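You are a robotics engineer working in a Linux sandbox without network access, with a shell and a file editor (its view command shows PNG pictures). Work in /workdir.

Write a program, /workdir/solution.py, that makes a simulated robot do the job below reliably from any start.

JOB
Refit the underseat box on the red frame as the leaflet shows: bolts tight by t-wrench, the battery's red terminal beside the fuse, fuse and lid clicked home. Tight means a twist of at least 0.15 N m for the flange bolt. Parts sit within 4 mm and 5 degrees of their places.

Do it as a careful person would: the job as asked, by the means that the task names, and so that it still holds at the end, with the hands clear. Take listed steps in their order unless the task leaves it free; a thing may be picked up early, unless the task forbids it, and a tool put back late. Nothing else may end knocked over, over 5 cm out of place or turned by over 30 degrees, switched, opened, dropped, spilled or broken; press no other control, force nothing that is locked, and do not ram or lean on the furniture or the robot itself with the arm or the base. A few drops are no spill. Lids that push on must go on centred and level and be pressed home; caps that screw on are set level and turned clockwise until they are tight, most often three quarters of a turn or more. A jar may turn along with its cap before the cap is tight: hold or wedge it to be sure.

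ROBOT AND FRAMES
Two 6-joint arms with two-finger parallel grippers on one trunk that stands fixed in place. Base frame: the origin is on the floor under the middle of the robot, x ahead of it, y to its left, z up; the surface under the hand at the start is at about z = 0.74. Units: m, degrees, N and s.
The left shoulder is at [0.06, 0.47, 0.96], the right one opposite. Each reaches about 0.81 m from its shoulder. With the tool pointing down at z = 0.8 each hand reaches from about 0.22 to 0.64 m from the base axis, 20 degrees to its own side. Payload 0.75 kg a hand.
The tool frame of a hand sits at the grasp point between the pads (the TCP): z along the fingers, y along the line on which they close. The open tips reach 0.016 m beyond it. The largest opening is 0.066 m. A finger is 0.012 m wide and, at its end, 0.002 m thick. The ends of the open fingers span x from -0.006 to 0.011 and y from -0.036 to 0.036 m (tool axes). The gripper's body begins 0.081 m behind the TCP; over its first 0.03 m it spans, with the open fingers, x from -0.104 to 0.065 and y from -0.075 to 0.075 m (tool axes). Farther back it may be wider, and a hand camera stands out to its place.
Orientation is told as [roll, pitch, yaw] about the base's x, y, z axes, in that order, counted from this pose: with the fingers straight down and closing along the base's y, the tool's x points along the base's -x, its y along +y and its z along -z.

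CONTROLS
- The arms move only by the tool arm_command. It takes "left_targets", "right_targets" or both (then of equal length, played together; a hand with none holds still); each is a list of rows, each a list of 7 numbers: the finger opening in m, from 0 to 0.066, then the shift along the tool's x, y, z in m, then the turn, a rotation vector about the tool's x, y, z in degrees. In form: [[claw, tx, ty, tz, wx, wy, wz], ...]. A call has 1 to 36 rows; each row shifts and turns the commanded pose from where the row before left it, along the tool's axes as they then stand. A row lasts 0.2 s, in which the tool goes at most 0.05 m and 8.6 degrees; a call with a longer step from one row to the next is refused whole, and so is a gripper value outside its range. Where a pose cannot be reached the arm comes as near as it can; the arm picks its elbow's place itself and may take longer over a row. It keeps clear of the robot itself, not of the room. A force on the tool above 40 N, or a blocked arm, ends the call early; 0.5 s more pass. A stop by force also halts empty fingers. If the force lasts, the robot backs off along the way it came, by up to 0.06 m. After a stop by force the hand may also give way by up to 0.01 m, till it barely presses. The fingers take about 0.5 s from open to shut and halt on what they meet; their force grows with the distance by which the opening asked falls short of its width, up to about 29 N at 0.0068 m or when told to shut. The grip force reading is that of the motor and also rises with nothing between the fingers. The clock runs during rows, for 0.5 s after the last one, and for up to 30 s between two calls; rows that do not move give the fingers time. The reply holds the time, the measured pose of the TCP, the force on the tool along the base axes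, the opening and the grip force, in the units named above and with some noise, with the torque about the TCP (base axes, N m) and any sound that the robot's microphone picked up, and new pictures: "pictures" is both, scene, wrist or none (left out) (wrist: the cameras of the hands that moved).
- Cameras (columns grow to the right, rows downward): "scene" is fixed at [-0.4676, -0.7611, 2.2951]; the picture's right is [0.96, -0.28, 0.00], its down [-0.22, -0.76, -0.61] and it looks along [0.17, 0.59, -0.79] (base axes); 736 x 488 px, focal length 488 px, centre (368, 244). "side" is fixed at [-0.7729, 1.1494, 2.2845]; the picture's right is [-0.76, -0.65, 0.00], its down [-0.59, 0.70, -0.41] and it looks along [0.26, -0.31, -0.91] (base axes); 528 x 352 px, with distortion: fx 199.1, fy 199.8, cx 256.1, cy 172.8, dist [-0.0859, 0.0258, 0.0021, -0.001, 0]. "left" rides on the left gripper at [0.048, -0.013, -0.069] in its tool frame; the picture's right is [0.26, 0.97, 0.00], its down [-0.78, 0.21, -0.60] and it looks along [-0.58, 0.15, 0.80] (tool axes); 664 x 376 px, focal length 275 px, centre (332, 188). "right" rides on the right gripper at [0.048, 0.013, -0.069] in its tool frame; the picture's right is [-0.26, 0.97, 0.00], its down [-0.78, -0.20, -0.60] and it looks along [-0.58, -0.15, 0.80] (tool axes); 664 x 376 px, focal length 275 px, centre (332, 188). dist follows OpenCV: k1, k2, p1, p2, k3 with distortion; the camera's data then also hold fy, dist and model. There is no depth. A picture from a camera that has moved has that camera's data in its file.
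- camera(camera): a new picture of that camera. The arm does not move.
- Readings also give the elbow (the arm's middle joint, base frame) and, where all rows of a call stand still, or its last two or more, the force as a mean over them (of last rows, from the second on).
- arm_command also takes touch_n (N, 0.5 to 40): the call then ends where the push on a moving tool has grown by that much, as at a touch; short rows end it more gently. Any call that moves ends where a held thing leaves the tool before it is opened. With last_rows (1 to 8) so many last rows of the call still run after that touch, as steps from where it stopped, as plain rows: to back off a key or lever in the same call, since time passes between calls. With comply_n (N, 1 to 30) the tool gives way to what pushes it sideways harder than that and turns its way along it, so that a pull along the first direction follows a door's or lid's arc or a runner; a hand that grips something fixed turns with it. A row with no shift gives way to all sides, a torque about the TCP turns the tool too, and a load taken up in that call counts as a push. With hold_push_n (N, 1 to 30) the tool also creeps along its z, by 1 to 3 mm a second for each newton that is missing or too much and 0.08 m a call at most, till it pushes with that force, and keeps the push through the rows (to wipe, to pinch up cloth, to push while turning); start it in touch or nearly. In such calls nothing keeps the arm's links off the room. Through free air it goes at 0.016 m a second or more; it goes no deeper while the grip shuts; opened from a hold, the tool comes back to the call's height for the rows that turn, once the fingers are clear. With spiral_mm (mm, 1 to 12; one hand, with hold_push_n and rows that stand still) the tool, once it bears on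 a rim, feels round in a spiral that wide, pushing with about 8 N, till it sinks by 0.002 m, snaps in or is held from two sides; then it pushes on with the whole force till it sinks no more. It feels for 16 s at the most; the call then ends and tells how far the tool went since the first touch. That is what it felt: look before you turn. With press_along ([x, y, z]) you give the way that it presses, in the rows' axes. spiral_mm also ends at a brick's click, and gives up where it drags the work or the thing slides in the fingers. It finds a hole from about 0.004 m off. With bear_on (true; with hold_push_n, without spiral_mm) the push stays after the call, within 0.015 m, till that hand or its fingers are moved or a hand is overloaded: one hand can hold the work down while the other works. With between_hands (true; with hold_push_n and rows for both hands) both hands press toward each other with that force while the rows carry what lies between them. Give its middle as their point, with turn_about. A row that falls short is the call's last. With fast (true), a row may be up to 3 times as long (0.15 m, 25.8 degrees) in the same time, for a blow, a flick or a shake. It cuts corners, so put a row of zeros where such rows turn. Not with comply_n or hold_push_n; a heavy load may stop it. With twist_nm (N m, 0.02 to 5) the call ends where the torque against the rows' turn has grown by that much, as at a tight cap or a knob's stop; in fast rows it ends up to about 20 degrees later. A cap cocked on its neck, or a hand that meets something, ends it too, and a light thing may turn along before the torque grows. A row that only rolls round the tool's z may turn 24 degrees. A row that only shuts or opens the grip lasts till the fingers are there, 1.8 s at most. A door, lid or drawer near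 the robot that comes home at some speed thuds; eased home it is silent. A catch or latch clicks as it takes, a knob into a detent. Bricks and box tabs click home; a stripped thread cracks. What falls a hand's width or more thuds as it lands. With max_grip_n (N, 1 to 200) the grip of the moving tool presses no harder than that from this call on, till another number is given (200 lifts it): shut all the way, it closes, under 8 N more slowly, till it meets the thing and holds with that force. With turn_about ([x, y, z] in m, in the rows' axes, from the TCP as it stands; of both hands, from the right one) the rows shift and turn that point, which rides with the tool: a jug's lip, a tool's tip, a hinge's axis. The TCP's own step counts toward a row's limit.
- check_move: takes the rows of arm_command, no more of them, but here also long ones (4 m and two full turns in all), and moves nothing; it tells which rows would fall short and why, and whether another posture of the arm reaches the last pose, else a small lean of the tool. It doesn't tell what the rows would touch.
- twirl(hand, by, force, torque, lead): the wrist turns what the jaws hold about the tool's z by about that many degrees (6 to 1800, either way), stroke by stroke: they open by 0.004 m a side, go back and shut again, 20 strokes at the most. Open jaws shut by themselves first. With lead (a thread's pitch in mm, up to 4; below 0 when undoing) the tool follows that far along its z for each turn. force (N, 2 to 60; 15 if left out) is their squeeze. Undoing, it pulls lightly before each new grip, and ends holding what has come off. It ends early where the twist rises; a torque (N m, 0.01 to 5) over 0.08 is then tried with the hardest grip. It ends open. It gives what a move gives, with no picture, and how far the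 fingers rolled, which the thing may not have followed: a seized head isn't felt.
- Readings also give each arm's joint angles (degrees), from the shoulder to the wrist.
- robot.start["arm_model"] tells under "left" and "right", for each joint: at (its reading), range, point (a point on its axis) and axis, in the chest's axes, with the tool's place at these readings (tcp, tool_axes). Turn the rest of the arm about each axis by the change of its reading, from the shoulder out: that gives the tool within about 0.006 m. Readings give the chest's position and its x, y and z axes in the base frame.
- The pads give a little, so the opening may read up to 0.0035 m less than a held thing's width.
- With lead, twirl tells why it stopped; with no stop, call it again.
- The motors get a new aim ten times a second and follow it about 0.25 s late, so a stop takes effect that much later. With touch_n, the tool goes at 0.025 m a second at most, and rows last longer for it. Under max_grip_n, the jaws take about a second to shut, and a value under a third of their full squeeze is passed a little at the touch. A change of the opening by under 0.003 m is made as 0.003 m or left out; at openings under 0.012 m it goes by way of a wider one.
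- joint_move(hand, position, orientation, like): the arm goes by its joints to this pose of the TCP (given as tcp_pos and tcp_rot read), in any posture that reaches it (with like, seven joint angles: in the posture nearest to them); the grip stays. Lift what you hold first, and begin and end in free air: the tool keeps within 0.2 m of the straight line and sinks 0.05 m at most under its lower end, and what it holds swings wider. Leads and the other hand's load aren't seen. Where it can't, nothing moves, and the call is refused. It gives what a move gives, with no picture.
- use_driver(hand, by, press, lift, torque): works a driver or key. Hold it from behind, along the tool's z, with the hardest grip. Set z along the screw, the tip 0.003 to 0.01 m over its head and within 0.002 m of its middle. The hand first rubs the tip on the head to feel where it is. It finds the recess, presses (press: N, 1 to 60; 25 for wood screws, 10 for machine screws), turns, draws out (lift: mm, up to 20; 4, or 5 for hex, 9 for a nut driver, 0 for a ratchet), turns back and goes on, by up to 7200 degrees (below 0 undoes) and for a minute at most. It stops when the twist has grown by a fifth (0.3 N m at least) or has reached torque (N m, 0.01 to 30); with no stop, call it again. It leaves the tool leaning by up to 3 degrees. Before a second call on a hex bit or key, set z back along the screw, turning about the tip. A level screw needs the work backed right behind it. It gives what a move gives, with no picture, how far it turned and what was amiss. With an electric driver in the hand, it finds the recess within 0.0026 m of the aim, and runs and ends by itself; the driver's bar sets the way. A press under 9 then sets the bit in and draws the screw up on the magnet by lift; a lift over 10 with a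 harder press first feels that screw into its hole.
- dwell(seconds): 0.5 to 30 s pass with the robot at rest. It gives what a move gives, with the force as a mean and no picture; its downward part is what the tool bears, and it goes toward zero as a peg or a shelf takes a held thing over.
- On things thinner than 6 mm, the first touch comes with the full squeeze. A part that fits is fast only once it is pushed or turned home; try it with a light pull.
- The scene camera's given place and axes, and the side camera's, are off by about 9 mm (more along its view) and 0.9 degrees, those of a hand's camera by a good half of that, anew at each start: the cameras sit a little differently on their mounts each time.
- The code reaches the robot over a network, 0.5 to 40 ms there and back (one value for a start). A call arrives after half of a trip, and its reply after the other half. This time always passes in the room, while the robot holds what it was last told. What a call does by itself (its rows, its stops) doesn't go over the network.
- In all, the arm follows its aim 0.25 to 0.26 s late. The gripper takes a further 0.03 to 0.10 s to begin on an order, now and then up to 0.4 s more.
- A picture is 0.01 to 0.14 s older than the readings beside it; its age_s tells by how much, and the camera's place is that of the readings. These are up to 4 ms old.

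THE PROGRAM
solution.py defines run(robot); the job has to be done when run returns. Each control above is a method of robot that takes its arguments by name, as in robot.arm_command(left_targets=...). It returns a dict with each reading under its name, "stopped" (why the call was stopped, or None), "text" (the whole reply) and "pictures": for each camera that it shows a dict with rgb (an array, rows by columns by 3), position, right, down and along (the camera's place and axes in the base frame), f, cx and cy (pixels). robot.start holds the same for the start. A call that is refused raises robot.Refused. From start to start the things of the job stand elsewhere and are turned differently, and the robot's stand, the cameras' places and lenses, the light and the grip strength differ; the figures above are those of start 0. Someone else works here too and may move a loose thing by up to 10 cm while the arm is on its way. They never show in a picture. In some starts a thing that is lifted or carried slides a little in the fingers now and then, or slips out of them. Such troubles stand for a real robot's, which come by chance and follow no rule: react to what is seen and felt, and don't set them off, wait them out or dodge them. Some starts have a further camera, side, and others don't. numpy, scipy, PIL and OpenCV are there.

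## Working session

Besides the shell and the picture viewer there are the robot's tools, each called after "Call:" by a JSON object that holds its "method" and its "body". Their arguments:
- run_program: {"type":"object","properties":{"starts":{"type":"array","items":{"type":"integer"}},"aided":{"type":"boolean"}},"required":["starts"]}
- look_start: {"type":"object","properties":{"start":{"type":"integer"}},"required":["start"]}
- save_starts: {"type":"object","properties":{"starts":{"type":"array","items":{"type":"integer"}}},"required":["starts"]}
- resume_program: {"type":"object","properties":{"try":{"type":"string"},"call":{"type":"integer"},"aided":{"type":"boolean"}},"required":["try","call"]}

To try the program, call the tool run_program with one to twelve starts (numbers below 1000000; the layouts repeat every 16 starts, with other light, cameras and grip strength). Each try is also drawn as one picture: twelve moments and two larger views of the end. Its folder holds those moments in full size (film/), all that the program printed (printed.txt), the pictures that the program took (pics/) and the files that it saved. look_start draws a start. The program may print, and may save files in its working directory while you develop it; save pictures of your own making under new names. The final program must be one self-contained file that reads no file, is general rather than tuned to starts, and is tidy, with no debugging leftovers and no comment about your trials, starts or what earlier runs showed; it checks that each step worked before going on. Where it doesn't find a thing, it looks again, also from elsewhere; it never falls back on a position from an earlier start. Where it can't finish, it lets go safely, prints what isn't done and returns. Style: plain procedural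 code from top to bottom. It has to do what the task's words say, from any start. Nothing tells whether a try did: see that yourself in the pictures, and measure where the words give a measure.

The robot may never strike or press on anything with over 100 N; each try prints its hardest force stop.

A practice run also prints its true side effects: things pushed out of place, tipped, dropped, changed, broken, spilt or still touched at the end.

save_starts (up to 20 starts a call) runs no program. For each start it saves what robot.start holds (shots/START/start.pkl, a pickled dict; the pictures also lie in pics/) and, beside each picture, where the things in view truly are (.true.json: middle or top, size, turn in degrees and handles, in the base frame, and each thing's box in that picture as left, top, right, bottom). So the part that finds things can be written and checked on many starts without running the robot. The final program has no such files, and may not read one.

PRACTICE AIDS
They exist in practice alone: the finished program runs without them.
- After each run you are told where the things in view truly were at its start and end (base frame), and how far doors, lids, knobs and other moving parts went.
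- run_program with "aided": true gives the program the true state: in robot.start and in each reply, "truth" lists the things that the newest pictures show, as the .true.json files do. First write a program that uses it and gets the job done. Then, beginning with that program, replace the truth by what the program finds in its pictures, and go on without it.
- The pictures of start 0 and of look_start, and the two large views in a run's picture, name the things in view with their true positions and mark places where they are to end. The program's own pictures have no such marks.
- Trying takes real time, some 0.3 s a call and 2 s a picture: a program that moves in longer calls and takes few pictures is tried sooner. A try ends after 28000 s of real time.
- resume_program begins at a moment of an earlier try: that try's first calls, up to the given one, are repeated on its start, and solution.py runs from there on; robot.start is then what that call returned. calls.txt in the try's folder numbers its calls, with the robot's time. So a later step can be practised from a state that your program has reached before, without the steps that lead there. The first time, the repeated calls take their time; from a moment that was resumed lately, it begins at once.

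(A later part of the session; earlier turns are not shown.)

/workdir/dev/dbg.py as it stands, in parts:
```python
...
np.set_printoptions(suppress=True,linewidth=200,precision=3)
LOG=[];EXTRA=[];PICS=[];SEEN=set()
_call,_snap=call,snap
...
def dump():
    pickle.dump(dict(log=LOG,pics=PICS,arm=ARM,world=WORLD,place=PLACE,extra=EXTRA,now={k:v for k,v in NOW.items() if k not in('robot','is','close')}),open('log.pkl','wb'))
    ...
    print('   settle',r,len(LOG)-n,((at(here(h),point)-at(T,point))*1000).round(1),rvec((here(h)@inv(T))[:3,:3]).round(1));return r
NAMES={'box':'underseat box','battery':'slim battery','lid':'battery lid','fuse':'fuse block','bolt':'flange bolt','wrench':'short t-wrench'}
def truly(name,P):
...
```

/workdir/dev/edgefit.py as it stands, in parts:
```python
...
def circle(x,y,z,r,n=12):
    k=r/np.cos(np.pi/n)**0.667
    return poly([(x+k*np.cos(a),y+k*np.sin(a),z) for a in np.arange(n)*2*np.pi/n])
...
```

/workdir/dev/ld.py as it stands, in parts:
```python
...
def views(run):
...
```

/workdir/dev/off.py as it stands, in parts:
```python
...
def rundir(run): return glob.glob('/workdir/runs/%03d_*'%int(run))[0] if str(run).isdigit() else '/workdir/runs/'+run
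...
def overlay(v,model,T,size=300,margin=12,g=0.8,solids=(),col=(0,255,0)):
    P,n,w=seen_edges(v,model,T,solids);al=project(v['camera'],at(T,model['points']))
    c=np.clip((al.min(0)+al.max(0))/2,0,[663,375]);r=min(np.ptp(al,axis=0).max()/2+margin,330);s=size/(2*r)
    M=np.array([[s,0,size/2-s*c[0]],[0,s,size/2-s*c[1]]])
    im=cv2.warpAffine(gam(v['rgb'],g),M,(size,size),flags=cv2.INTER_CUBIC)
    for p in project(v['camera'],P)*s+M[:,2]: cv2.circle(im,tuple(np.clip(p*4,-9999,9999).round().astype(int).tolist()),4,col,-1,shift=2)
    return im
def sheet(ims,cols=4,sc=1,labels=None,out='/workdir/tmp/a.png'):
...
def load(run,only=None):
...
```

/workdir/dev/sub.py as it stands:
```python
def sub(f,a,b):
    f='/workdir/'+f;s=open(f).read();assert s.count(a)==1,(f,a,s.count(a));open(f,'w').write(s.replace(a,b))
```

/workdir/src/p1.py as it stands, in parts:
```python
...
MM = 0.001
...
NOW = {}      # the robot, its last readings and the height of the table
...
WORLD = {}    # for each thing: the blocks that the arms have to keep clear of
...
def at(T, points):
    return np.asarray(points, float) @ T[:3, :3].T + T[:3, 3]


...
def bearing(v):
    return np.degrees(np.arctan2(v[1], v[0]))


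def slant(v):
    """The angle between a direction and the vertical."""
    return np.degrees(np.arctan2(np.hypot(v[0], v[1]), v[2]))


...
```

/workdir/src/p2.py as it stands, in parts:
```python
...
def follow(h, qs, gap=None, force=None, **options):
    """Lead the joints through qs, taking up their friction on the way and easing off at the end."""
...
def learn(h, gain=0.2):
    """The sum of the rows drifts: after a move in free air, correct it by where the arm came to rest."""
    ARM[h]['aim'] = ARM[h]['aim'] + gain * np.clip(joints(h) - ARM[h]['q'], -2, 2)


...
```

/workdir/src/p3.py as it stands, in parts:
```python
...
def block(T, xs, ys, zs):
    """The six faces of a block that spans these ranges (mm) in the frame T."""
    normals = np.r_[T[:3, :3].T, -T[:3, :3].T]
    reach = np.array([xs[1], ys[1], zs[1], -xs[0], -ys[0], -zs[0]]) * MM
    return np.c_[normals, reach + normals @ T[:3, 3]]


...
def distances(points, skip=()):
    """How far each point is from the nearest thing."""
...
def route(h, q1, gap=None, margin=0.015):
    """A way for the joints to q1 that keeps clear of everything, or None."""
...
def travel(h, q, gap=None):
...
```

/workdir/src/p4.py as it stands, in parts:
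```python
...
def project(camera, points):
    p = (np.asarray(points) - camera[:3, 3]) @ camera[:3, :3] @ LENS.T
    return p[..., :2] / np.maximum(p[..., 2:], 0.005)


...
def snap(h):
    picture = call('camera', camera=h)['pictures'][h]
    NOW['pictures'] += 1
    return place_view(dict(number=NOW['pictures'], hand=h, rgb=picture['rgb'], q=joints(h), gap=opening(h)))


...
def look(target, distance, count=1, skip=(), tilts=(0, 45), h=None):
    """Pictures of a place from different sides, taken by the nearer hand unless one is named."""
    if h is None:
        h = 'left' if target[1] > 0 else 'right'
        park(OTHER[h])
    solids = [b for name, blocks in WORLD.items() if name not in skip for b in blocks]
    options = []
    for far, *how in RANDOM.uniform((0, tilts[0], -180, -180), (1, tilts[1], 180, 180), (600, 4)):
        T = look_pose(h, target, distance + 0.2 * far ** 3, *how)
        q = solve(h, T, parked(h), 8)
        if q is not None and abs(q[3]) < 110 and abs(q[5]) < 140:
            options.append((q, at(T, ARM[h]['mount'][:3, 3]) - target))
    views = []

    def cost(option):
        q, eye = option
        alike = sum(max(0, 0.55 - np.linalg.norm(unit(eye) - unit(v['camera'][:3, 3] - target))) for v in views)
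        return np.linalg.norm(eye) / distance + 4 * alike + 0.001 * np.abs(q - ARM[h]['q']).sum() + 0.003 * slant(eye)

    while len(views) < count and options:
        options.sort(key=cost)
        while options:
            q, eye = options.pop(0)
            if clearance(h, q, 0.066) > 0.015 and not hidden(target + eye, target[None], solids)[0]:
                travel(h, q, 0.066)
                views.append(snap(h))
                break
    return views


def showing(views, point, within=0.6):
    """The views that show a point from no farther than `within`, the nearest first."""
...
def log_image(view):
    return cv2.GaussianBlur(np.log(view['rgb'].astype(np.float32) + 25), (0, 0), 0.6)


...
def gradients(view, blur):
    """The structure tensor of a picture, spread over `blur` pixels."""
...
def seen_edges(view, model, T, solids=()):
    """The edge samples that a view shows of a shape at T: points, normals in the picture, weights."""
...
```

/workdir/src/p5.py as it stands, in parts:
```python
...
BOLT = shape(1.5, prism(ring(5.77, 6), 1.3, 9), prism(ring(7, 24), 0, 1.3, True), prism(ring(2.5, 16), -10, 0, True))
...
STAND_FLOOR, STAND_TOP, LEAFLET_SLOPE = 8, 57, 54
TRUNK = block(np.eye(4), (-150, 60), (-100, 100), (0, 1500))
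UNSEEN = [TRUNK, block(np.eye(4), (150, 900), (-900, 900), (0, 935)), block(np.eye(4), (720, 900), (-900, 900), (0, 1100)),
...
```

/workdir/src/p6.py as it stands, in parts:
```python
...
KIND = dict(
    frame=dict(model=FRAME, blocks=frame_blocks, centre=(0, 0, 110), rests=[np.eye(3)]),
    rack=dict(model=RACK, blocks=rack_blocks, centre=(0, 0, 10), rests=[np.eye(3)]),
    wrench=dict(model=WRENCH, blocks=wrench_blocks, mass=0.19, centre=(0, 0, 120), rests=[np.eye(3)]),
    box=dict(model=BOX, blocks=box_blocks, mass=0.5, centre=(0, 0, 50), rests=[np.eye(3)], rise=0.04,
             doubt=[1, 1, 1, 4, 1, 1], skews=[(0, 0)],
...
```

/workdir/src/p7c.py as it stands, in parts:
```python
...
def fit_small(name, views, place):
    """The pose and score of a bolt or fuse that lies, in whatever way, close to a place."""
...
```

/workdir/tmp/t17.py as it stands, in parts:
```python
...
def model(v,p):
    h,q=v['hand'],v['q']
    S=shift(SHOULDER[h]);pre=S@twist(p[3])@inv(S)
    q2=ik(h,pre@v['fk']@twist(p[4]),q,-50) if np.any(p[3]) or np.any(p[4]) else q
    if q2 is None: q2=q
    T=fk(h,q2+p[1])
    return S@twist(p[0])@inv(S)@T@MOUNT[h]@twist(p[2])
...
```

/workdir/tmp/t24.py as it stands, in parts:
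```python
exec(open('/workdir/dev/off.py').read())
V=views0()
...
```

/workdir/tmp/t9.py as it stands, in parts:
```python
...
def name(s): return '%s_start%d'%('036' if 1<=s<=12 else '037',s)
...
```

View /workdir/tmp/a.png

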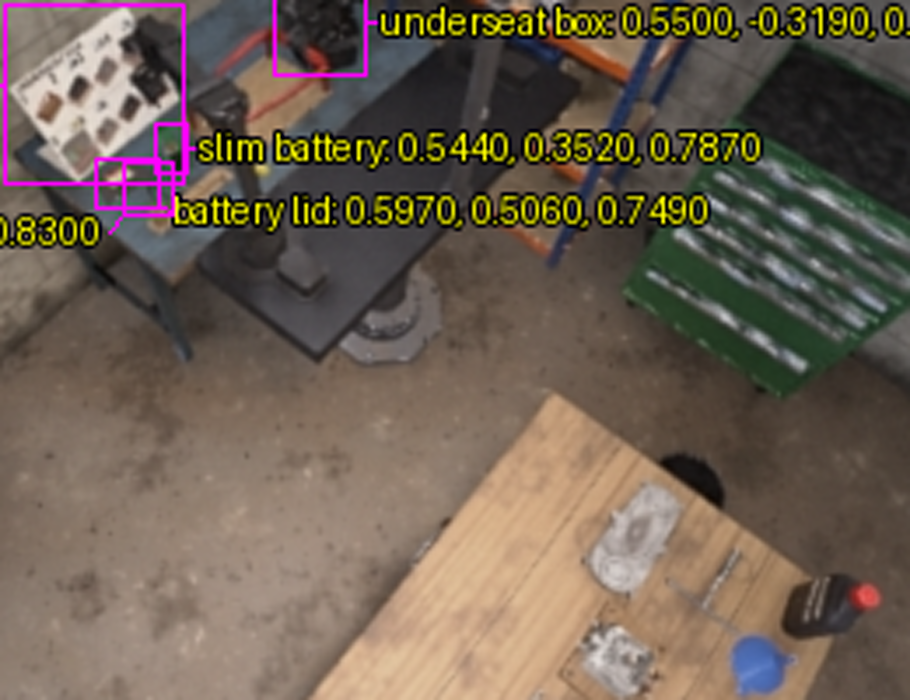

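```bash
cd /workdir; python - <<'E'
import json,numpy as np,cv2
c=json.load(open('start0/pics/000_scene.json'));print({k:v for k,v in c.items()})
p=np.array(c['position']);R=np.array([c['right'],c['down'],c['along']]).T
im=cv2.imread('shots/0/pics/'+[f for f in __import__('os').listdir('shots/0/pics') if 'scene.png' in f][0])
def pr(P):
    q=(np.array(P)-p)@R;return (q[:2]/q[2]*c['f']+[c['cx'],c['cy']])
im=cv2.resize((255*(im/255)**0.7).astype(np.uint8)[130:450,300:600],None,fx=3,fy=3,interpolation=cv2.INTER_CUBIC)
for x in(0.14,0.17,0.2):
    for y in np.arange(-0.65,0.66,0.05):
        u=(pr([x,y,0.833])-[300,130])*3;cv2.circle(im,tuple(int(a) for a in u),2,(0,255,0) if x==0.17 else (0,0,255),-1)
cv2.imwrite('tmp/a.png',im)
E
```

```text
{'position': [-0.4676, -0.7611, 2.2951], 'right': [0.9593, -0.2824, 0.0], 'down': [-0.2235, -0.759, -0.6115], 'along': [0.1727, 0.5866, -0.7912], 'f': 488.4, 'cx': 368.0, 'cy': 244.0, 'age_s': 0.016}
```

View /workdir/tmp/a.png

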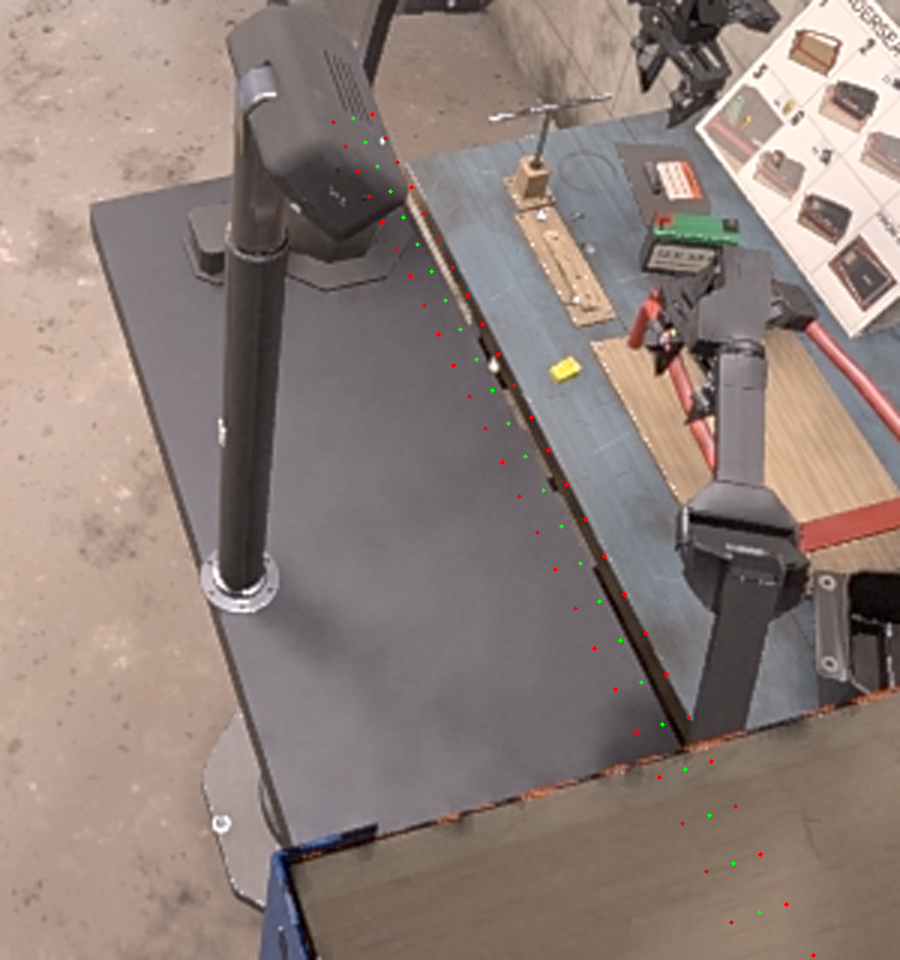

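```bash
cd /workdir; python - <<'E'
exec(open('/workdir/dev/sub.py').read())
sub('src/p5.py',"TRUNK = block(np.eye(4), (-150, 60), (-100, 100), (0, 1500))","TRUNK = block(np.eye(4), (-250, 187), (-650, 650), (0, 855))")
sub('src/p4.py','''                travel(h, q, 0.066)
                views.append(snap(h))
                break
''','''                way = route(h, q, 0.066)
                if way is not None and follow(h, way, 0.066):
                    learn(h)
                    views.append(snap(h))
                    break
''')
s=open('dev/dbg.py').read()
s=s.replace("LOG=[];EXTRA","""import builtins
_DBG=open('debug.txt','w',buffering=1)
def print(*a,**k):
    builtins.print(*a,file=_DBG)
    if a and str(a[0]).startswith(('Not done','Done','RESULT')): builtins.print(*a)
LOG=[];EXTRA""")
open('dev/dbg.py','w').write(s)
E
cat > tmp/t34.py <<'E'
exec(open('/workdir/dev/off.py').read())
for run in sys.argv[1:]:
    V,L=load('039_start'+run,lambda v:v['call']>85);EX=NOW['extra'][1:]
    for (p,d,idx),(_,d2,idx2) in zip(EX[::2],EX[1::2]):
        row=[];name='bolt 1';tt=None
        for v in [V[i] for i in idx+idx2]:
            for u in v['truth']:
                if np.linalg.norm(np.subtract(u['centre'],p))<0.005 and u['name'] in('flange bolt','fuse block'): tt=u
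        if tt and 'fuse' in tt['name']: name='fuse'
        for ii in(idx,idx2,idx2+idx):
            W=[V[i] for i in ii]
            if not W: continue
            P,s=fit_small(name,W,p+[0.003,-0.002,0])
            m=KIND[name.split()[0]]['model']['points'];c=at(P,(m.min(0)+m.max(0))/2)
            row.append('d%3.0f %.2f %4.1f az%5.0f t%4.0f'%(np.mean([np.linalg.norm(v['camera'][:3,3]-p) for v in W])*1000,s,np.linalg.norm((c-p)[:2])*1000,bearing(P[:3,2]),slant(P[:3,2])))
        print(run.rjust(2),(tt['name'][:6]+' %3.0f'%tt['tilt']) if tt else 'none      ',' | '.join(row),flush=True)
E
export OMP_NUM_THREADS=1; (python tmp/t34.py 1 4 7 9 > tmp/o1.txt 2>&1 &  python tmp/t34.py 11 13 14 18 > tmp/o2.txt 2>&1; wait); cat tmp/o1.txt tmp/o2.txt | sort -k2,2 -s
```

```text
 1 flange 180 d180 0.41  1.3 az   77 t 180 | d122 0.13 12.0 az  180 t 102 | d151 0.13 12.0 az  180 t 102
 1 flange 106 d182 0.17  0.8 az -158 t 105 | d120 0.29  0.7 az -156 t 102 | d151 0.27  0.7 az -156 t 102
 1 flange 106 d179 0.26  0.4 az -147 t 106 | d121 0.27  0.4 az -148 t 105 | d150 0.26  0.4 az -148 t 106
 1 flange 106 d182 0.25  1.5 az   80 t 103 | d125 0.26  1.5 az   79 t 107 | d154 0.26  1.4 az   79 t 107
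 4 flange 106 d181 0.22  2.1 az  -28 t 106 | d121 0.26  2.2 az  -28 t 107 | d151 0.25  2.2 az  -27 t 107
 4 flange 107 d180 0.22  1.0 az  171 t 102 | d123 0.24  1.3 az  168 t 106 | d151 0.23  0.9 az  170 t 104
 4 flange 100 d180 0.19  0.9 az  -36 t  98 | d128 0.23  0.8 az  -39 t 101 | d154 0.21  0.8 az  -39 t 101
 4 flange 106 d179 0.19  1.7 az  -42 t 106 | d121 0.23  1.9 az  -43 t 106 | d150 0.22  1.8 az  -43 t 105
 7 flange 106 d180 0.22  0.5 az   74 t 103 | d132 0.29  0.5 az   75 t 106 | d156 0.26  0.5 az   75 t 106
 7 flange 106 d180 0.23  0.5 az   66 t 106 | d120 0.26  1.0 az   66 t 103 | d150 0.26  0.3 az   66 t 104
 7 flange 106 d182 0.21  0.8 az  101 t 104 | d139 0.20  0.7 az  101 t 106 | d161 0.21  0.8 az  100 t 105
 7 flange 106 d180 0.23  0.9 az  -66 t 104 | d126 0.24  0.7 az  -66 t 107 | d153 0.23  0.9 az  -64 t 104
 9 flange 175 d181 0.43  1.2 az  166 t 177 | d133 0.38  1.1 az  173 t 174 | d157 0.37  1.1 az  174 t 174
 9 flange  65 d180 0.23  1.1 az -158 t  65 | d120 0.27  0.6 az -156 t  68 | d150 0.24  0.5 az -160 t  66
 9 flange 106 d179 0.22  0.8 az   22 t 104 | d120 0.25  0.8 az   22 t 106 | d150 0.24  0.8 az   21 t 105
 9 flange 106 d187 0.22  0.4 az  164 t 104 | d146 0.27  1.0 az  164 t 105 | d167 0.26  0.9 az  162 t 101
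11 flange  65 d184 0.20  1.3 az   11 t  67 | d119 0.28  1.3 az   12 t  64 | d152 0.26  1.3 az   12 t  65
11 flange 100 d181 0.14  1.1 az  -18 t 100 | d119 0.20  1.2 az  -16 t 100 | d150 0.18  1.2 az  -16 t 100
11 flange 106 d181 0.18  1.1 az  -62 t 106 | d119 0.22  0.7 az  -59 t 106 | d150 0.21  0.8 az  -62 t 106
11 flange 106 d180 0.19  0.3 az   40 t 105 | d120 0.21  0.9 az   42 t 107 | d150 0.19  0.8 az   41 t 108
13 flange 180 d181 0.44  1.2 az -129 t 178 | d125 0.45  1.2 az   10 t 177 | d153 0.42  1.1 az   23 t 180
13 flange 106 d179 0.21  1.6 az    0 t 102 | d125 0.26  1.9 az   -2 t 105 | d152 0.24  1.8 az   -1 t 105
13 flange 106 d182 0.19  2.2 az  -73 t 103 | d123 0.22  2.4 az  -72 t 107 | d152 0.21  2.4 az  -72 t 107
13 flange 100 d181 0.22  1.8 az  102 t  98 | d124 0.24  1.9 az  102 t  98 | d152 0.23  1.7 az  101 t  99
14 flange 100 d186 0.26  0.5 az  117 t  97 | d121 0.29  0.5 az  117 t 101 | d153 0.28  0.6 az  116 t  99
14 flange  65 d178 0.21  0.4 az  125 t  67 | d118 0.26  0.5 az  124 t  67 | d148 0.25  0.6 az  125 t  67
14 flange 106 d181 0.27  0.7 az  116 t 102 | d127 0.29  0.6 az  117 t 106 | d154 0.29  0.7 az  118 t 105
14 flange 100 d180 0.23  1.4 az   30 t  99 | d129 0.25  1.1 az   30 t  98 | d155 0.23  1.1 az   30 t  98
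18 flange 106 d180 0.22  0.3 az  -60 t 105 | d120 0.25  0.8 az  -62 t 105 | d150 0.24  0.8 az  -62 t 105
18 flange  65 d181 0.27  1.3 az    5 t  65 | d120 0.33  1.1 az    9 t  66 | d150 0.31  1.1 az    9 t  66
18 flange 106 d182 0.21  0.5 az   21 t 105 | d126 0.24  0.5 az   19 t 104 | d154 0.23  0.4 az   19 t 104
18 flange 106 d180 0.16  8.2 az  -89 t 177 | d120 0.31  0.3 az   65 t 105 | d150 0.28  0.3 az   64 t 106
 1 fuse b  96 d180 0.31  3.5 az  -67 t  99 | d122 0.25  2.4 az  -67 t  98 | d151 0.28  2.7 az  -67 t  98
 4 fuse b  87 d182 0.41  0.9 az   56 t  81 | d129 0.48  0.8 az   56 t  83 | d156 0.46  0.8 az   56 t  83
 7 fuse b 106 d180 0.39  0.6 az   -3 t  99 | d125 0.37  0.2 az   -6 t 104 | d153 0.37  0.1 az   -6 t 103
 9 fuse b  87 d182 0.43  1.1 az  -99 t  89 | d122 0.47  1.2 az -101 t  87 | d152 0.47  1.1 az -101 t  87
11 fuse b  87 d182 0.42  0.9 az   38 t  87 | d120 0.48  0.8 az   38 t  86 | d151 0.46  0.7 az   38 t  86
13 fuse b  87 d184 0.40  2.0 az  -60 t  87 | d196 0.41  1.3 az  -61 t  81 | d190 0.41  1.9 az  -61 t  87
14 fuse b  87 d179 0.39  0.5 az  -75 t  80 | d123 0.44  0.4 az  -75 t  82 | d151 0.42  0.7 az  -74 t  87
18 fuse b  87 d177 0.45  0.5 az  174 t  87 | d118 0.48  0.6 az  174 t  87 | d148 0.47  0.6 az  174 t  88
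 1 none       d181 0.12 17.3 az   20 t  66 | d127 0.13 11.1 az  -58 t  66 | d154 0.14 13.9 az -159 t  97
 1 none       d139 0.17 14.5 az  -89 t  97 | d139 0.17 14.5 az  -90 t  98
 1 none       d180 0.17  3.1 az  -10 t 177 | d180 0.17  3.2 az  -55 t 178
 1 none       d183 0.15 10.6 az  -65 t 177 | d144 0.24 14.8 az  120 t 103 | d164 0.17 12.9 az  115 t 102
 4 none       d182 0.14  5.0 az  -72 t 177 | d128 0.15  7.2 az   95 t 105 | d155 0.14  6.9 az  139 t 178
 4 none       d183 0.17  6.5 az   14 t 176 | d123 0.15  6.5 az   68 t 175 | d153 0.15  6.9 az   94 t 176
 4 none       d178 0.12  3.5 az  -88 t  64 | d125 0.19  9.2 az  -92 t 100 | d151 0.13 10.7 az   91 t  65
 4 none       d180 0.07 14.8 az    1 t  63 | d123 0.14 13.5 az   90 t 103 | d151 0.11 13.4 az   90 t 104
 7 none       d190 0.14  5.7 az   87 t 103 | d190 0.14  3.9 az  -83 t 180
 7 none       d180 0.14  5.1 az   -5 t 106 | d126 0.16  5.6 az   89 t  95 | d153 0.11  6.6 az  -45 t 177
 7 none       d181 0.14 13.3 az    1 t  96 | d136 0.15  9.7 az    1 t 105 | d158 0.15 11.2 az    1 t  97
 7 none       
 9 none       d132 0.17 14.6 az  161 t 101 | d132 0.16 14.6 az  161 t 101
 9 none       
 9 none       d182 0.13  3.6 az   74 t 176 | d182 0.12  3.5 az   60 t 177
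 9 none       d181 0.17  6.7 az  -89 t 103 | d181 0.16  6.8 az  -89 t 102
11 none       
11 none       d182 0.18  4.8 az  -89 t  96 | d121 0.15  3.7 az   85 t 175 | d151 0.14  5.5 az  -90 t  99
11 none       d182 0.16  4.5 az  110 t 178 | d135 0.14  5.1 az  -70 t 177 | d159 0.14  5.5 az  -51 t 175
11 none       d181 0.15  2.7 az   -1 t  63 | d124 0.22  7.5 az -179 t  95 | d152 0.16 11.0 az -180 t  96
13 none       d180 0.13 10.5 az  178 t  96 | d180 0.12 10.4 az  179 t  97
13 none       d184 0.15  5.2 az -109 t 106 | d123 0.15  1.6 az   70 t  98 | d154 0.10  1.9 az   70 t  98
13 none       d181 0.18 12.6 az  162 t 105 | d120 0.14 18.5 az  157 t 102 | d151 0.14 12.7 az  164 t 107
13 none       d181 0.14  8.5 az    4 t 106 | d130 0.19 12.8 az  -90 t  99 | d155 0.13 10.8 az   89 t  64
14 none       d125 0.22  7.2 az   89 t 103 | d125 0.22  7.2 az   89 t 103
14 none       d179 0.12  2.1 az    6 t 179 | d121 0.13  3.6 az -161 t  66 | d150 0.13  3.8 az -161 t  67
14 none       d185 0.18  8.6 az  -93 t 102 | d125 0.12  9.1 az   -9 t 179 | d155 0.11  9.2 az  -29 t 179
18 none       d181 0.12  1.2 az  144 t 179 | d181 0.12  1.4 az   84 t 179
18 none       d180 0.17  4.3 az  -65 t 180 | d123 0.19 13.1 az -180 t 100 | d151 0.12  4.4 az   85 t 177
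18 none       d188 0.17  1.6 az  -92 t 105 | d123 0.17  8.7 az  177 t  95 | d155 0.17  8.6 az  176 t  96
18 none       d180 0.17  6.2 az  179 t 104 | d131 0.23 10.6 az  -92 t 100 | d155 0.19 10.4 az  -90 t 101
```

```bash
cd /workdir; cat > tmp/t35.py <<'E'
exec(open('/workdir/dev/off.py').read())
for run in sys.argv[1:]:
    V,L=load('039_start'+run,lambda v:v['call']>85);S=NOW['extra'][0];EX=NOW['extra'][1:]
    far=[V[i] for p,d,idx in EX if d>0.15 for i in idx];near=[V[i] for p,d,idx in EX if d<0.15 for i in idx];out=[]
    for k,p in enumerate(S):
        if distances(p[None]+0.02*Z,('table','rack'))[0]<0.006: continue
        for tag,W in(('far',showing(far,p,0.26)[:2]),('near',showing(near,p,0.17)[:2])):
            if len(W)<2: continue
            P,s=fit_small('bolt 1',W,p);c=at(P,[0,0,-0.0005])
            d=min([np.linalg.norm(c-u['centre']) for v in W for u in v['truth'] if u['name']=='flange bolt']+[1])
            out.append(dict(run=run,k=k,tag=tag,P=P,s=s,d=d,views=[{a:b for a,b in v.items() if a!='truth'} for v in W]))
    pickle.dump(out,open('/workdir/tmp/ds_%s.pkl'%run,'wb'));print(run,len(out))
E
export OMP_NUM_THREADS=1; (python tmp/t35.py 1 4 7 9 > tmp/o1.txt 2>&1 &  python tmp/t35.py 11 13 14 18 > tmp/o2.txt 2>&1; wait); cat tmp/o1.txt tmp/o2.txt | tr '\n' ' '
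cat > tmp/t36.py <<'E'
exec(open('/workdir/dev/off.py').read())
D=[d for f in sorted(glob.glob('/workdir/tmp/ds_*.pkl')) for d in pickle.load(open(f,'rb'))]
def silhouette(view,model,P,grow):
    px=project(view['camera'],at(P,model['points']));lo=np.floor(px.min(0)-12).astype(int);size=np.ceil(px.max(0)+12).astype(int)-lo
    m=np.zeros(size[::-1],np.uint8)
    for f in model['solids']:
        k=(model['points']@f[:,:3].T-f[:,3]).max(1)<1e-4
        cv2.fillConvexPoly(m,cv2.convexHull(((px[k]-lo)*8).round().astype(np.int32)),1,shift=3)
    im=cv2.getRectSubPix(log_image(view)[...,0],tuple(map(int,size)),tuple(map(float,lo+(size-1)/2)))
    im=cv2.warpAffine(log_image(view),np.float32([[1,0,-lo[0]],[0,1,-lo[1]]]),tuple(map(int,size)),borderMode=cv2.BORDER_REPLICATE)
    return m,im
def feats(d):
    out=[]
    for v in d['views']:
        m,im=silhouette(v,BOLT,d['P'],0)
        dist=cv2.distanceTransform(1-m,cv2.DIST_L2,3);inner=cv2.erode(m,np.ones((3,3)))>0;ringm=(dist>2.5)&(dist<8)
        A=np.array([[1,1,1],[2,0,-2],[-1,2,-1]]).T*[1/3,0.7,0.7]
        C=cdist(im[inner]@A,im[ringm]@A);q=np.percentile(C,3,axis=1)
        nov=np.mean(q/(q+0.08));nov2=np.mean(np.percentile(C,10,axis=1)>0.08);nov3=np.percentile(q,35)
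        # silhouette edges by sector
        pts,n,w=seen_edges(v,BOLT,d['P']);px=project(v['camera'],pts).astype(np.float32)
        J=cv2.remap(gradients(v,0),px[None],None,cv2.INTER_LINEAR)[0]
        ac=J[:,0]*n[:,0]**2+2*J[:,1]*n[:,0]*n[:,1]+J[:,2]*n[:,1]**2;a,b=np.sqrt(np.maximum(ac,0)),np.sqrt(np.maximum(J[:,0]+J[:,2]-ac,0))
        e=a/(a+0.02)-b/(b+0.02)
        c=px.mean(0);sec=((bearing((px-c).T)+180)//45).astype(int)%8
        ss=np.sort([np.average(e[sec==k],weights=w[sec==k]) for k in range(8) if (sec==k).any()])
        out.append([nov,nov2,nov3,np.average(e,weights=w),ss[:4].mean(),ss[:2].mean()])
    out=np.array(out);return np.r_[d['s'],out.mean(0),out.min(0)[:1]]
for tag in('far','near'):
    E=[d for d in D if d['tag']==tag and (d['d']<0.003 or d['d']>0.012)];y=np.array([d['d']<0.003 for d in E]);F=np.array([feats(d) for d in E])
    print(tag,y.sum(),(~y).sum(),'in between',[round(d['d']*1000) for d in D if d['tag']==tag and 0.003<=d['d']<=0.012])
    for j,n in enumerate('s nov nov2 nov3 e sec4 sec2 novmin'.split()):
        print('  ',n,'true',np.sort(F[y,j])[:6].round(2),np.median(F[y,j]).round(2),'false',np.sort(F[~y,j])[::-1][:6].round(2),np.median(F[~y,j]).round(2))
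    pickle.dump((y,F),open('/workdir/tmp/F_%s.pkl'%tag,'wb'))
    if tag=='far':
        o=[i for i in np.argsort(F[:,1]) if y[i]][:7]+[i for i in np.argsort(-F[:,1]) if not y[i]][:7]
        sheet([overlay(E[i]['views'][k],BOLT,E[i]['P'],170,8) for k in(0,1) for i in o[:7]]+[overlay(E[i]['views'][k],BOLT,E[i]['P'],170,8) for k in(0,1) for i in o[7:]],7)
E
python tmp/t36.py
```

```text
1 33 4 45 7 36 9 53 11 49 13 49 14 48 18 41 Traceback (most recent call last):
  File "/workdir/tmp/t36.py", line 30, in <module>
    E=[d for d in D if d['tag']==tag and (d['d']<0.003 or d['d']>0.012)];y=np.array([d['d']<0.003 for d in E]);F=np.array([feats(d) for d in E])
                                                                                                                           ~~~~~^^^
  File "/workdir/tmp/t36.py", line 22, in feats
    J=cv2.remap(gradients(v,0),px[None],None,cv2.INTER_LINEAR)[0]
      ~~~~~~~~~^^^^^^^^^^^^^^^^^^^^^^^^^^^^^^^^^^^^^^^^^^^^^^^
cv2.error: OpenCV(4.12.0) /io/opencv/modules/imgproc/src/imgwarp.cpp:1703: error: (-215:Assertion failed) !_map1.empty() in function 'remap'
```

View /workdir/tmp/a.png

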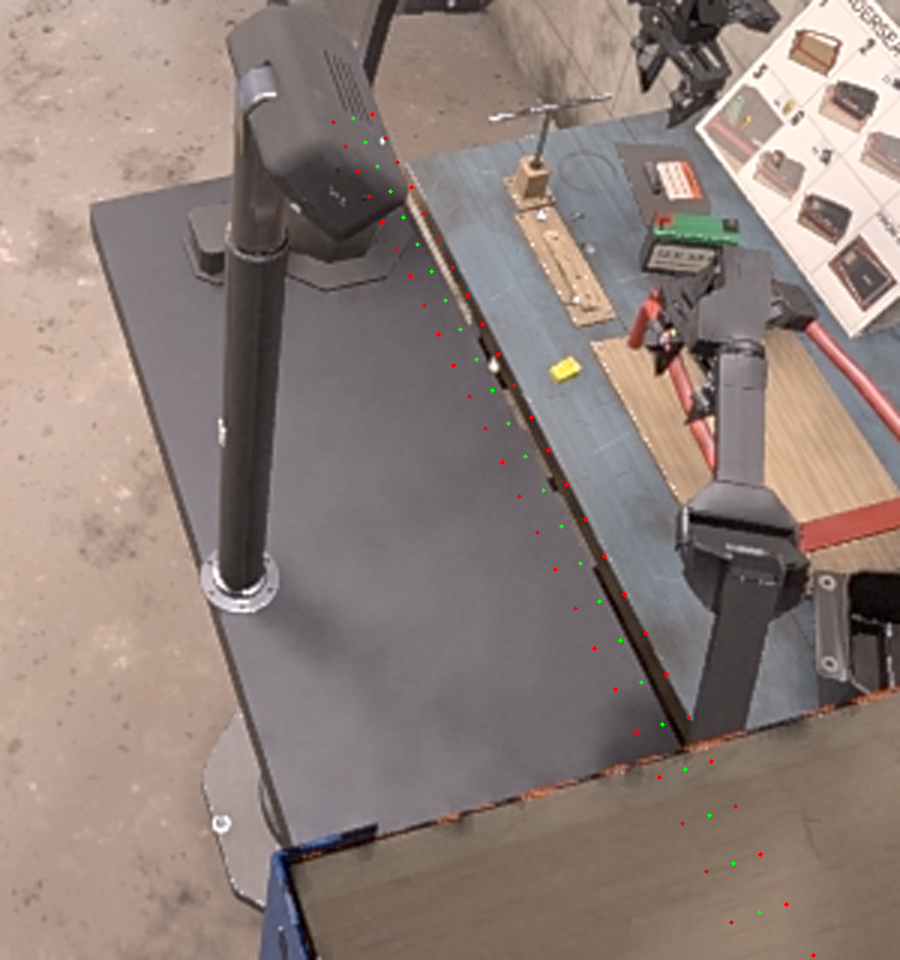

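```bash
cd /workdir; sed -i "s/^D=\[d for f in sorted(glob.glob('\/workdir\/tmp\/ds_\*.pkl')) for d in pickle.load(open(f,'rb'))\]/&\nD=[d for d in D if all(len(seen_edges(v,BOLT,d['P'])[0])>10 for v in d['views'])]/" tmp/t36.py; export OMP_NUM_THREADS=1; python tmp/t36.py
```

```text
far 39 150 in between [7, 11]
   s true [0.15 0.15 0.19 0.19 0.19 0.2 ] 0.22 false [0.29 0.26 0.26 0.25 0.25 0.24] 0.16
   nov true [0.54 0.58 0.63 0.67 0.67 0.67] 0.74 false [0.65 0.63 0.59 0.59 0.58 0.57] 0.37
   nov2 true [0.72 0.8  0.82 0.89 0.92 0.95] 0.99 false [0.89 0.88 0.86 0.85 0.84 0.82] 0.43
   nov3 true [0.06 0.08 0.11 0.14 0.14 0.14] 0.21 false [0.18 0.13 0.09 0.09 0.09 0.08] 0.03
   e true [0.12 0.15 0.19 0.19 0.19 0.19] 0.21 false [0.24 0.23 0.23 0.23 0.22 0.22] 0.15
   sec4 true [0.07 0.07 0.08 0.1  0.1  0.1 ] 0.14 false [0.14 0.13 0.12 0.12 0.12 0.12] 0.04
   sec2 true [0.04 0.04 0.04 0.05 0.06 0.06] 0.1 false [0.1  0.1  0.07 0.07 0.07 0.06] -0.01
   novmin true [0.5  0.57 0.61 0.61 0.63 0.65] 0.72 false [0.63 0.59 0.57 0.56 0.55 0.54] 0.34
near 39 122 in between [11]
   s true [0.2  0.22 0.22 0.22 0.23 0.23] 0.26 false [0.27 0.25 0.24 0.23 0.23 0.23] 0.17
   nov true [0.55 0.55 0.63 0.64 0.64 0.67] 0.73 false [0.63 0.6  0.59 0.57 0.57 0.55] 0.36
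   nov2 true [0.73 0.73 0.89 0.9  0.93 0.93] 0.99 false [0.96 0.92 0.9  0.9  0.86 0.84] 0.48
   nov3 true [0.07 0.07 0.13 0.13 0.13 0.14] 0.2 false [0.11 0.08 0.08 0.07 0.07 0.07] 0.03
   e true [0.2  0.21 0.21 0.22 0.22 0.23] 0.24 false [0.27 0.26 0.24 0.23 0.23 0.23] 0.16
   sec4 true [0.12 0.13 0.13 0.13 0.14 0.15] 0.18 false [0.15 0.13 0.13 0.12 0.12 0.11] 0.06
   sec2 true [0.07 0.08 0.09 0.1  0.1  0.1 ] 0.14 false [0.1  0.09 0.08 0.08 0.08 0.07] 0.01
   novmin true [0.5  0.5  0.62 0.62 0.62 0.64] 0.72 false [0.63 0.56 0.54 0.54 0.53 0.53] 0.33
```

View /workdir/tmp/a.png

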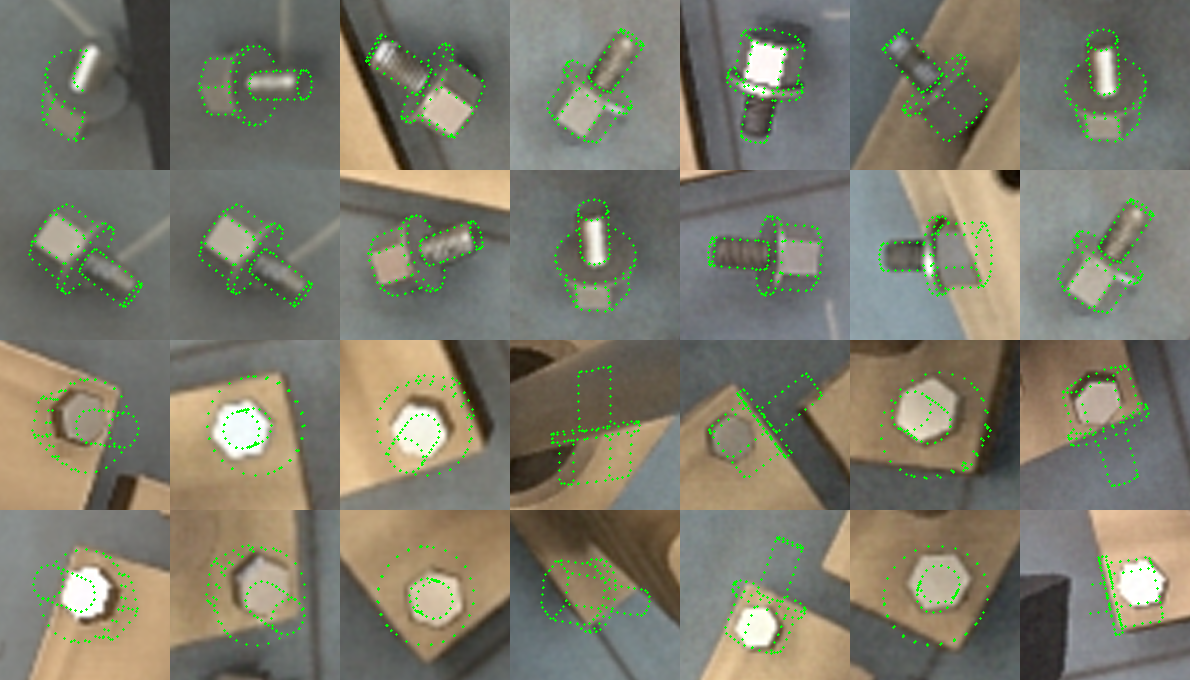

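```bash
cd /workdir; cat >> tmp/t36.py <<'E'
WW={}
def pen(d):
    if d['run'] not in WW: WW[d['run']]=pickle.load(open(rundir('039_start'+d['run'])+'/log.pkl','rb'))['world']
    WORLD.clear();WORLD.update(WW[d['run']]);pts=at(d['P'],BOLT['points'])
    R=pickle.load(open(rundir('039_start'+d['run'])+'/log.pkl','rb'))['place']['rack'] if (d['run'],0) not in WW else WW[d['run'],0];WW[d['run'],0]=R
    sc=at(R,np.array([(x,y,9) for x,y in product((-22.5,22.5),(-96,96))])*MM)
    return distances(pts).min()*1000,np.linalg.norm((at(d['P'],[0,0,0.003])-sc)[:,:2],axis=1).min()*1000
print()
for tag in('far','near'):
    E=[d for d in D if d['tag']==tag and (d['d']<0.003 or d['d']>0.012)];y,F=pickle.load(open('/workdir/tmp/F_%s.pkl'%tag,'rb'));Q=np.array([pen(d) for d in E])
    print(tag,'true pen',np.sort(Q[y,0])[:5].round(1),'screw',np.sort(Q[y,1])[:5].round(1))
    for ok,on in((np.ones(len(y),bool),'all'),(Q[:,1]>5,'noscrew')):
      for n,f in(('s*nov',F[:,0]*F[:,1]),('s+nov/2',F[:,0]+F[:,1]/2),('s+nov',F[:,0]+F[:,1]),('e+nov/2',F[:,4]+F[:,1]/2),('sec4+nov/2',F[:,5]+F[:,1]/2),('sec4*nov',F[:,5]*F[:,1]),('nov',F[:,1])):
        print('  ',on,n,'true',np.sort(f[y&ok])[:6].round(2),np.median(f[y]).round(2),'false',np.sort(f[~y&ok])[::-1][:6].round(2))
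E
python tmp/t36.py | tail -31
```

```text
far true pen [-0.7 -0.7 -0.7 -0.6 -0.6] screw [ 6.8 17.6 17.7 19.8 20.2]
   all s*nov true [0.1  0.1  0.11 0.12 0.14 0.14] 0.17 false [0.13 0.12 0.11 0.1  0.1  0.1 ]
   all s+nov/2 true [0.48 0.48 0.48 0.5  0.55 0.55] 0.59 false [0.51 0.5  0.48 0.47 0.47 0.46]
   all s+nov true [0.76 0.77 0.82 0.84 0.88 0.88] 0.96 false [0.79 0.78 0.77 0.76 0.75 0.75]
   all e+nov/2 true [0.46 0.48 0.5  0.5  0.53 0.53] 0.58 false [0.49 0.49 0.48 0.47 0.46 0.45]
   all sec4+nov/2 true [0.37 0.4  0.4  0.42 0.44 0.44] 0.5 false [0.41 0.41 0.39 0.39 0.38 0.37]
   all sec4*nov true [0.05 0.05 0.05 0.07 0.07 0.07] 0.1 false [0.07 0.07 0.06 0.06 0.05 0.05]
   all nov true [0.54 0.58 0.63 0.67 0.67 0.67] 0.74 false [0.65 0.63 0.59 0.59 0.58 0.57]
   noscrew s*nov true [0.1  0.1  0.11 0.12 0.14 0.14] 0.17 false [0.13 0.12 0.1  0.1  0.1  0.1 ]
   noscrew s+nov/2 true [0.48 0.48 0.48 0.5  0.55 0.55] 0.59 false [0.51 0.5  0.46 0.46 0.46 0.46]
   noscrew s+nov true [0.76 0.77 0.82 0.84 0.88 0.88] 0.96 false [0.78 0.75 0.75 0.74 0.73 0.72]
   noscrew e+nov/2 true [0.46 0.48 0.5  0.5  0.53 0.53] 0.58 false [0.49 0.44 0.44 0.44 0.44 0.43]
   noscrew sec4+nov/2 true [0.37 0.4  0.4  0.42 0.44 0.44] 0.5 false [0.38 0.37 0.36 0.35 0.34 0.34]
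   noscrew sec4*nov true [0.05 0.05 0.05 0.07 0.07 0.07] 0.1 false [0.05 0.05 0.05 0.05 0.05 0.05]
   noscrew nov true [0.54 0.58 0.63 0.67 0.67 0.67] 0.74 false [0.59 0.58 0.57 0.57 0.57 0.55]
near true pen [-0.9 -0.8 -0.8 -0.8 -0.8] screw [ 6.7 18.4 18.4 20.3 20.3]
   all s*nov true [0.12 0.12 0.14 0.15 0.16 0.16] 0.19 false [0.14 0.12 0.11 0.1  0.1  0.1 ]
   all s+nov/2 true [0.49 0.49 0.54 0.57 0.57 0.57] 0.63 false [0.53 0.49 0.48 0.46 0.45 0.45]
   all s+nov true [0.77 0.77 0.86 0.89 0.89 0.93] 0.99 false [0.84 0.78 0.76 0.74 0.72 0.72]
   all e+nov/2 true [0.5  0.5  0.53 0.55 0.55 0.57] 0.61 false [0.52 0.48 0.47 0.45 0.44 0.44]
   all sec4+nov/2 true [0.41 0.41 0.46 0.48 0.48 0.49] 0.54 false [0.41 0.4  0.4  0.37 0.36 0.36]
   all sec4*nov true [0.07 0.07 0.09 0.09 0.09 0.1 ] 0.13 false [0.07 0.06 0.06 0.06 0.05 0.05]
   all nov true [0.55 0.55 0.63 0.64 0.64 0.67] 0.73 false [0.63 0.6  0.59 0.57 0.57 0.55]
   noscrew s*nov true [0.12 0.12 0.14 0.15 0.16 0.16] 0.19 false [0.14 0.12 0.11 0.1  0.1  0.1 ]
   noscrew s+nov/2 true [0.49 0.49 0.54 0.57 0.57 0.57] 0.63 false [0.53 0.49 0.48 0.45 0.45 0.44]
   noscrew s+nov true [0.77 0.77 0.86 0.89 0.89 0.93] 0.99 false [0.84 0.78 0.74 0.72 0.71 0.7 ]
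   noscrew e+nov/2 true [0.5  0.5  0.53 0.55 0.55 0.57] 0.61 false [0.52 0.48 0.44 0.44 0.44 0.44]
   noscrew sec4+nov/2 true [0.41 0.41 0.46 0.48 0.48 0.49] 0.54 false [0.41 0.4  0.37 0.36 0.36 0.36]
   noscrew sec4*nov true [0.07 0.07 0.09 0.09 0.09 0.1 ] 0.13 false [0.07 0.06 0.06 0.05 0.05 0.05]
   noscrew nov true [0.55 0.55 0.63 0.64 0.64 0.67] 0.73 false [0.63 0.59 0.57 0.55 0.54 0.54]
```

```bash
cd /workdir; python - <<'E'
s=open('tmp/t36.py').read();s=s[:s.index("for tag in('far','near'):")]
s+='''
def warm(d):
    o=[]
    for v in d['views']:
        m,im=silhouette(v,BOLT,d['P'],0);inner=cv2.erode(m,np.ones((3,3)))>0;w=im[inner]@[1,0,-1];o.append(np.percentile(w,(50,75)))
    return np.mean(o,0)
for tag in('far','near'):
    E=[d for d in D if d['tag']==tag and (d['d']<0.003 or d['d']>0.012)];y,F=pickle.load(open('/workdir/tmp/F_%s.pkl'%tag,'rb'));Wm=np.array([warm(d) for d in E]);f=F[:,0]+F[:,1]/2
    runs=np.array([d['run'] for d in E])
    for r in sorted(set(runs)):
        k=runs==r;o=np.flatnonzero(k&~y);o=o[np.argsort(-f[o])][:4]
        print(tag,r.rjust(2),'true',*['%.2f/%.2f'%(f[i],Wm[i,1]) for i in np.flatnonzero(k&y)],'  false',*['%.2f/%.2f'%(f[i],Wm[i,1]) for i in o])
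'''
open('tmp/t37.py','w').write(s)
E
export OMP_NUM_THREADS=1; python tmp/t37.py
```

```text
far  1 true 0.66/0.16 0.65/0.15 0.63/0.15 0.63/0.15 0.83/0.16   false 0.43/0.46 0.40/0.39 0.40/1.28 0.38/0.44
far 11 true 0.56/0.04 0.58/0.11 0.50/0.07 0.48/0.20 0.58/0.11   false 0.48/0.31 0.44/0.26 0.42/0.34 0.41/0.37
far 13 true 0.59/0.27 0.56/0.19 0.57/0.19 0.72/0.16 0.48/0.13 0.48/0.14   false 0.45/1.10 0.45/0.39 0.43/0.42 0.41/1.15
far 14 true 0.67/0.23 0.59/0.21 0.68/0.24   false 0.46/0.47 0.46/0.48 0.45/1.06 0.45/0.27
far 18 true 0.72/0.22 0.60/0.18 0.56/0.21 0.57/0.20   false 0.47/0.46 0.43/0.79 0.42/0.47 0.40/0.43
far  4 true 0.60/0.25 0.60/0.25 0.63/0.45 0.57/0.25 0.56/0.22   false 0.51/1.17 0.43/1.22 0.41/0.46 0.39/0.52
far  7 true 0.60/0.10 0.63/0.12 0.56/0.10 0.57/0.27 0.60/0.10   false 0.50/0.30 0.46/0.42 0.42/0.42 0.42/0.43
far  9 true 0.89/0.17 0.60/0.19 0.84/0.17 0.58/0.15 0.55/0.16 0.55/0.16   false 0.47/0.41 0.46/0.43 0.46/0.42 0.46/0.32
near  1 true 0.67/0.16 0.65/0.17 0.64/0.16 0.64/0.16   false 0.44/0.44 0.43/0.44 0.43/1.74 0.42/0.45
near 11 true 0.62/0.06 0.59/0.07 0.58/0.07 0.57/0.14 0.63/0.08   false 0.53/0.23 0.45/1.09 0.43/0.33 0.41/0.30
near 13 true 0.61/0.23 0.63/0.20 0.63/0.20 0.87/0.09 0.49/0.14 0.49/0.14   false 0.49/0.39 0.43/0.42 0.41/0.31 0.40/0.44
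near 14 true 0.66/0.23 0.62/0.31 0.67/0.23 0.67/0.24   false 0.44/0.51 0.42/0.47 0.41/0.45 0.40/0.92
near 18 true 0.70/0.20 0.67/0.19 0.59/0.20 0.59/0.20   false 0.48/0.80 0.44/0.88 0.44/0.49 0.44/0.43
near  4 true 0.66/0.25 0.66/0.25 0.60/0.29 0.60/0.24 0.61/0.24   false 0.46/0.50 0.44/0.30 0.41/0.53 0.40/0.94
near  7 true 0.61/0.12 0.61/0.14 0.65/0.14 0.54/0.26 0.60/0.12   false 0.43/0.33 0.42/1.40 0.41/0.36 0.40/0.96
near  9 true 0.79/0.12 0.63/0.20 0.79/0.12 0.65/0.18 0.57/0.17 0.57/0.17   false 0.45/1.10 0.42/0.44 0.41/0.43 0.39/0.43
```

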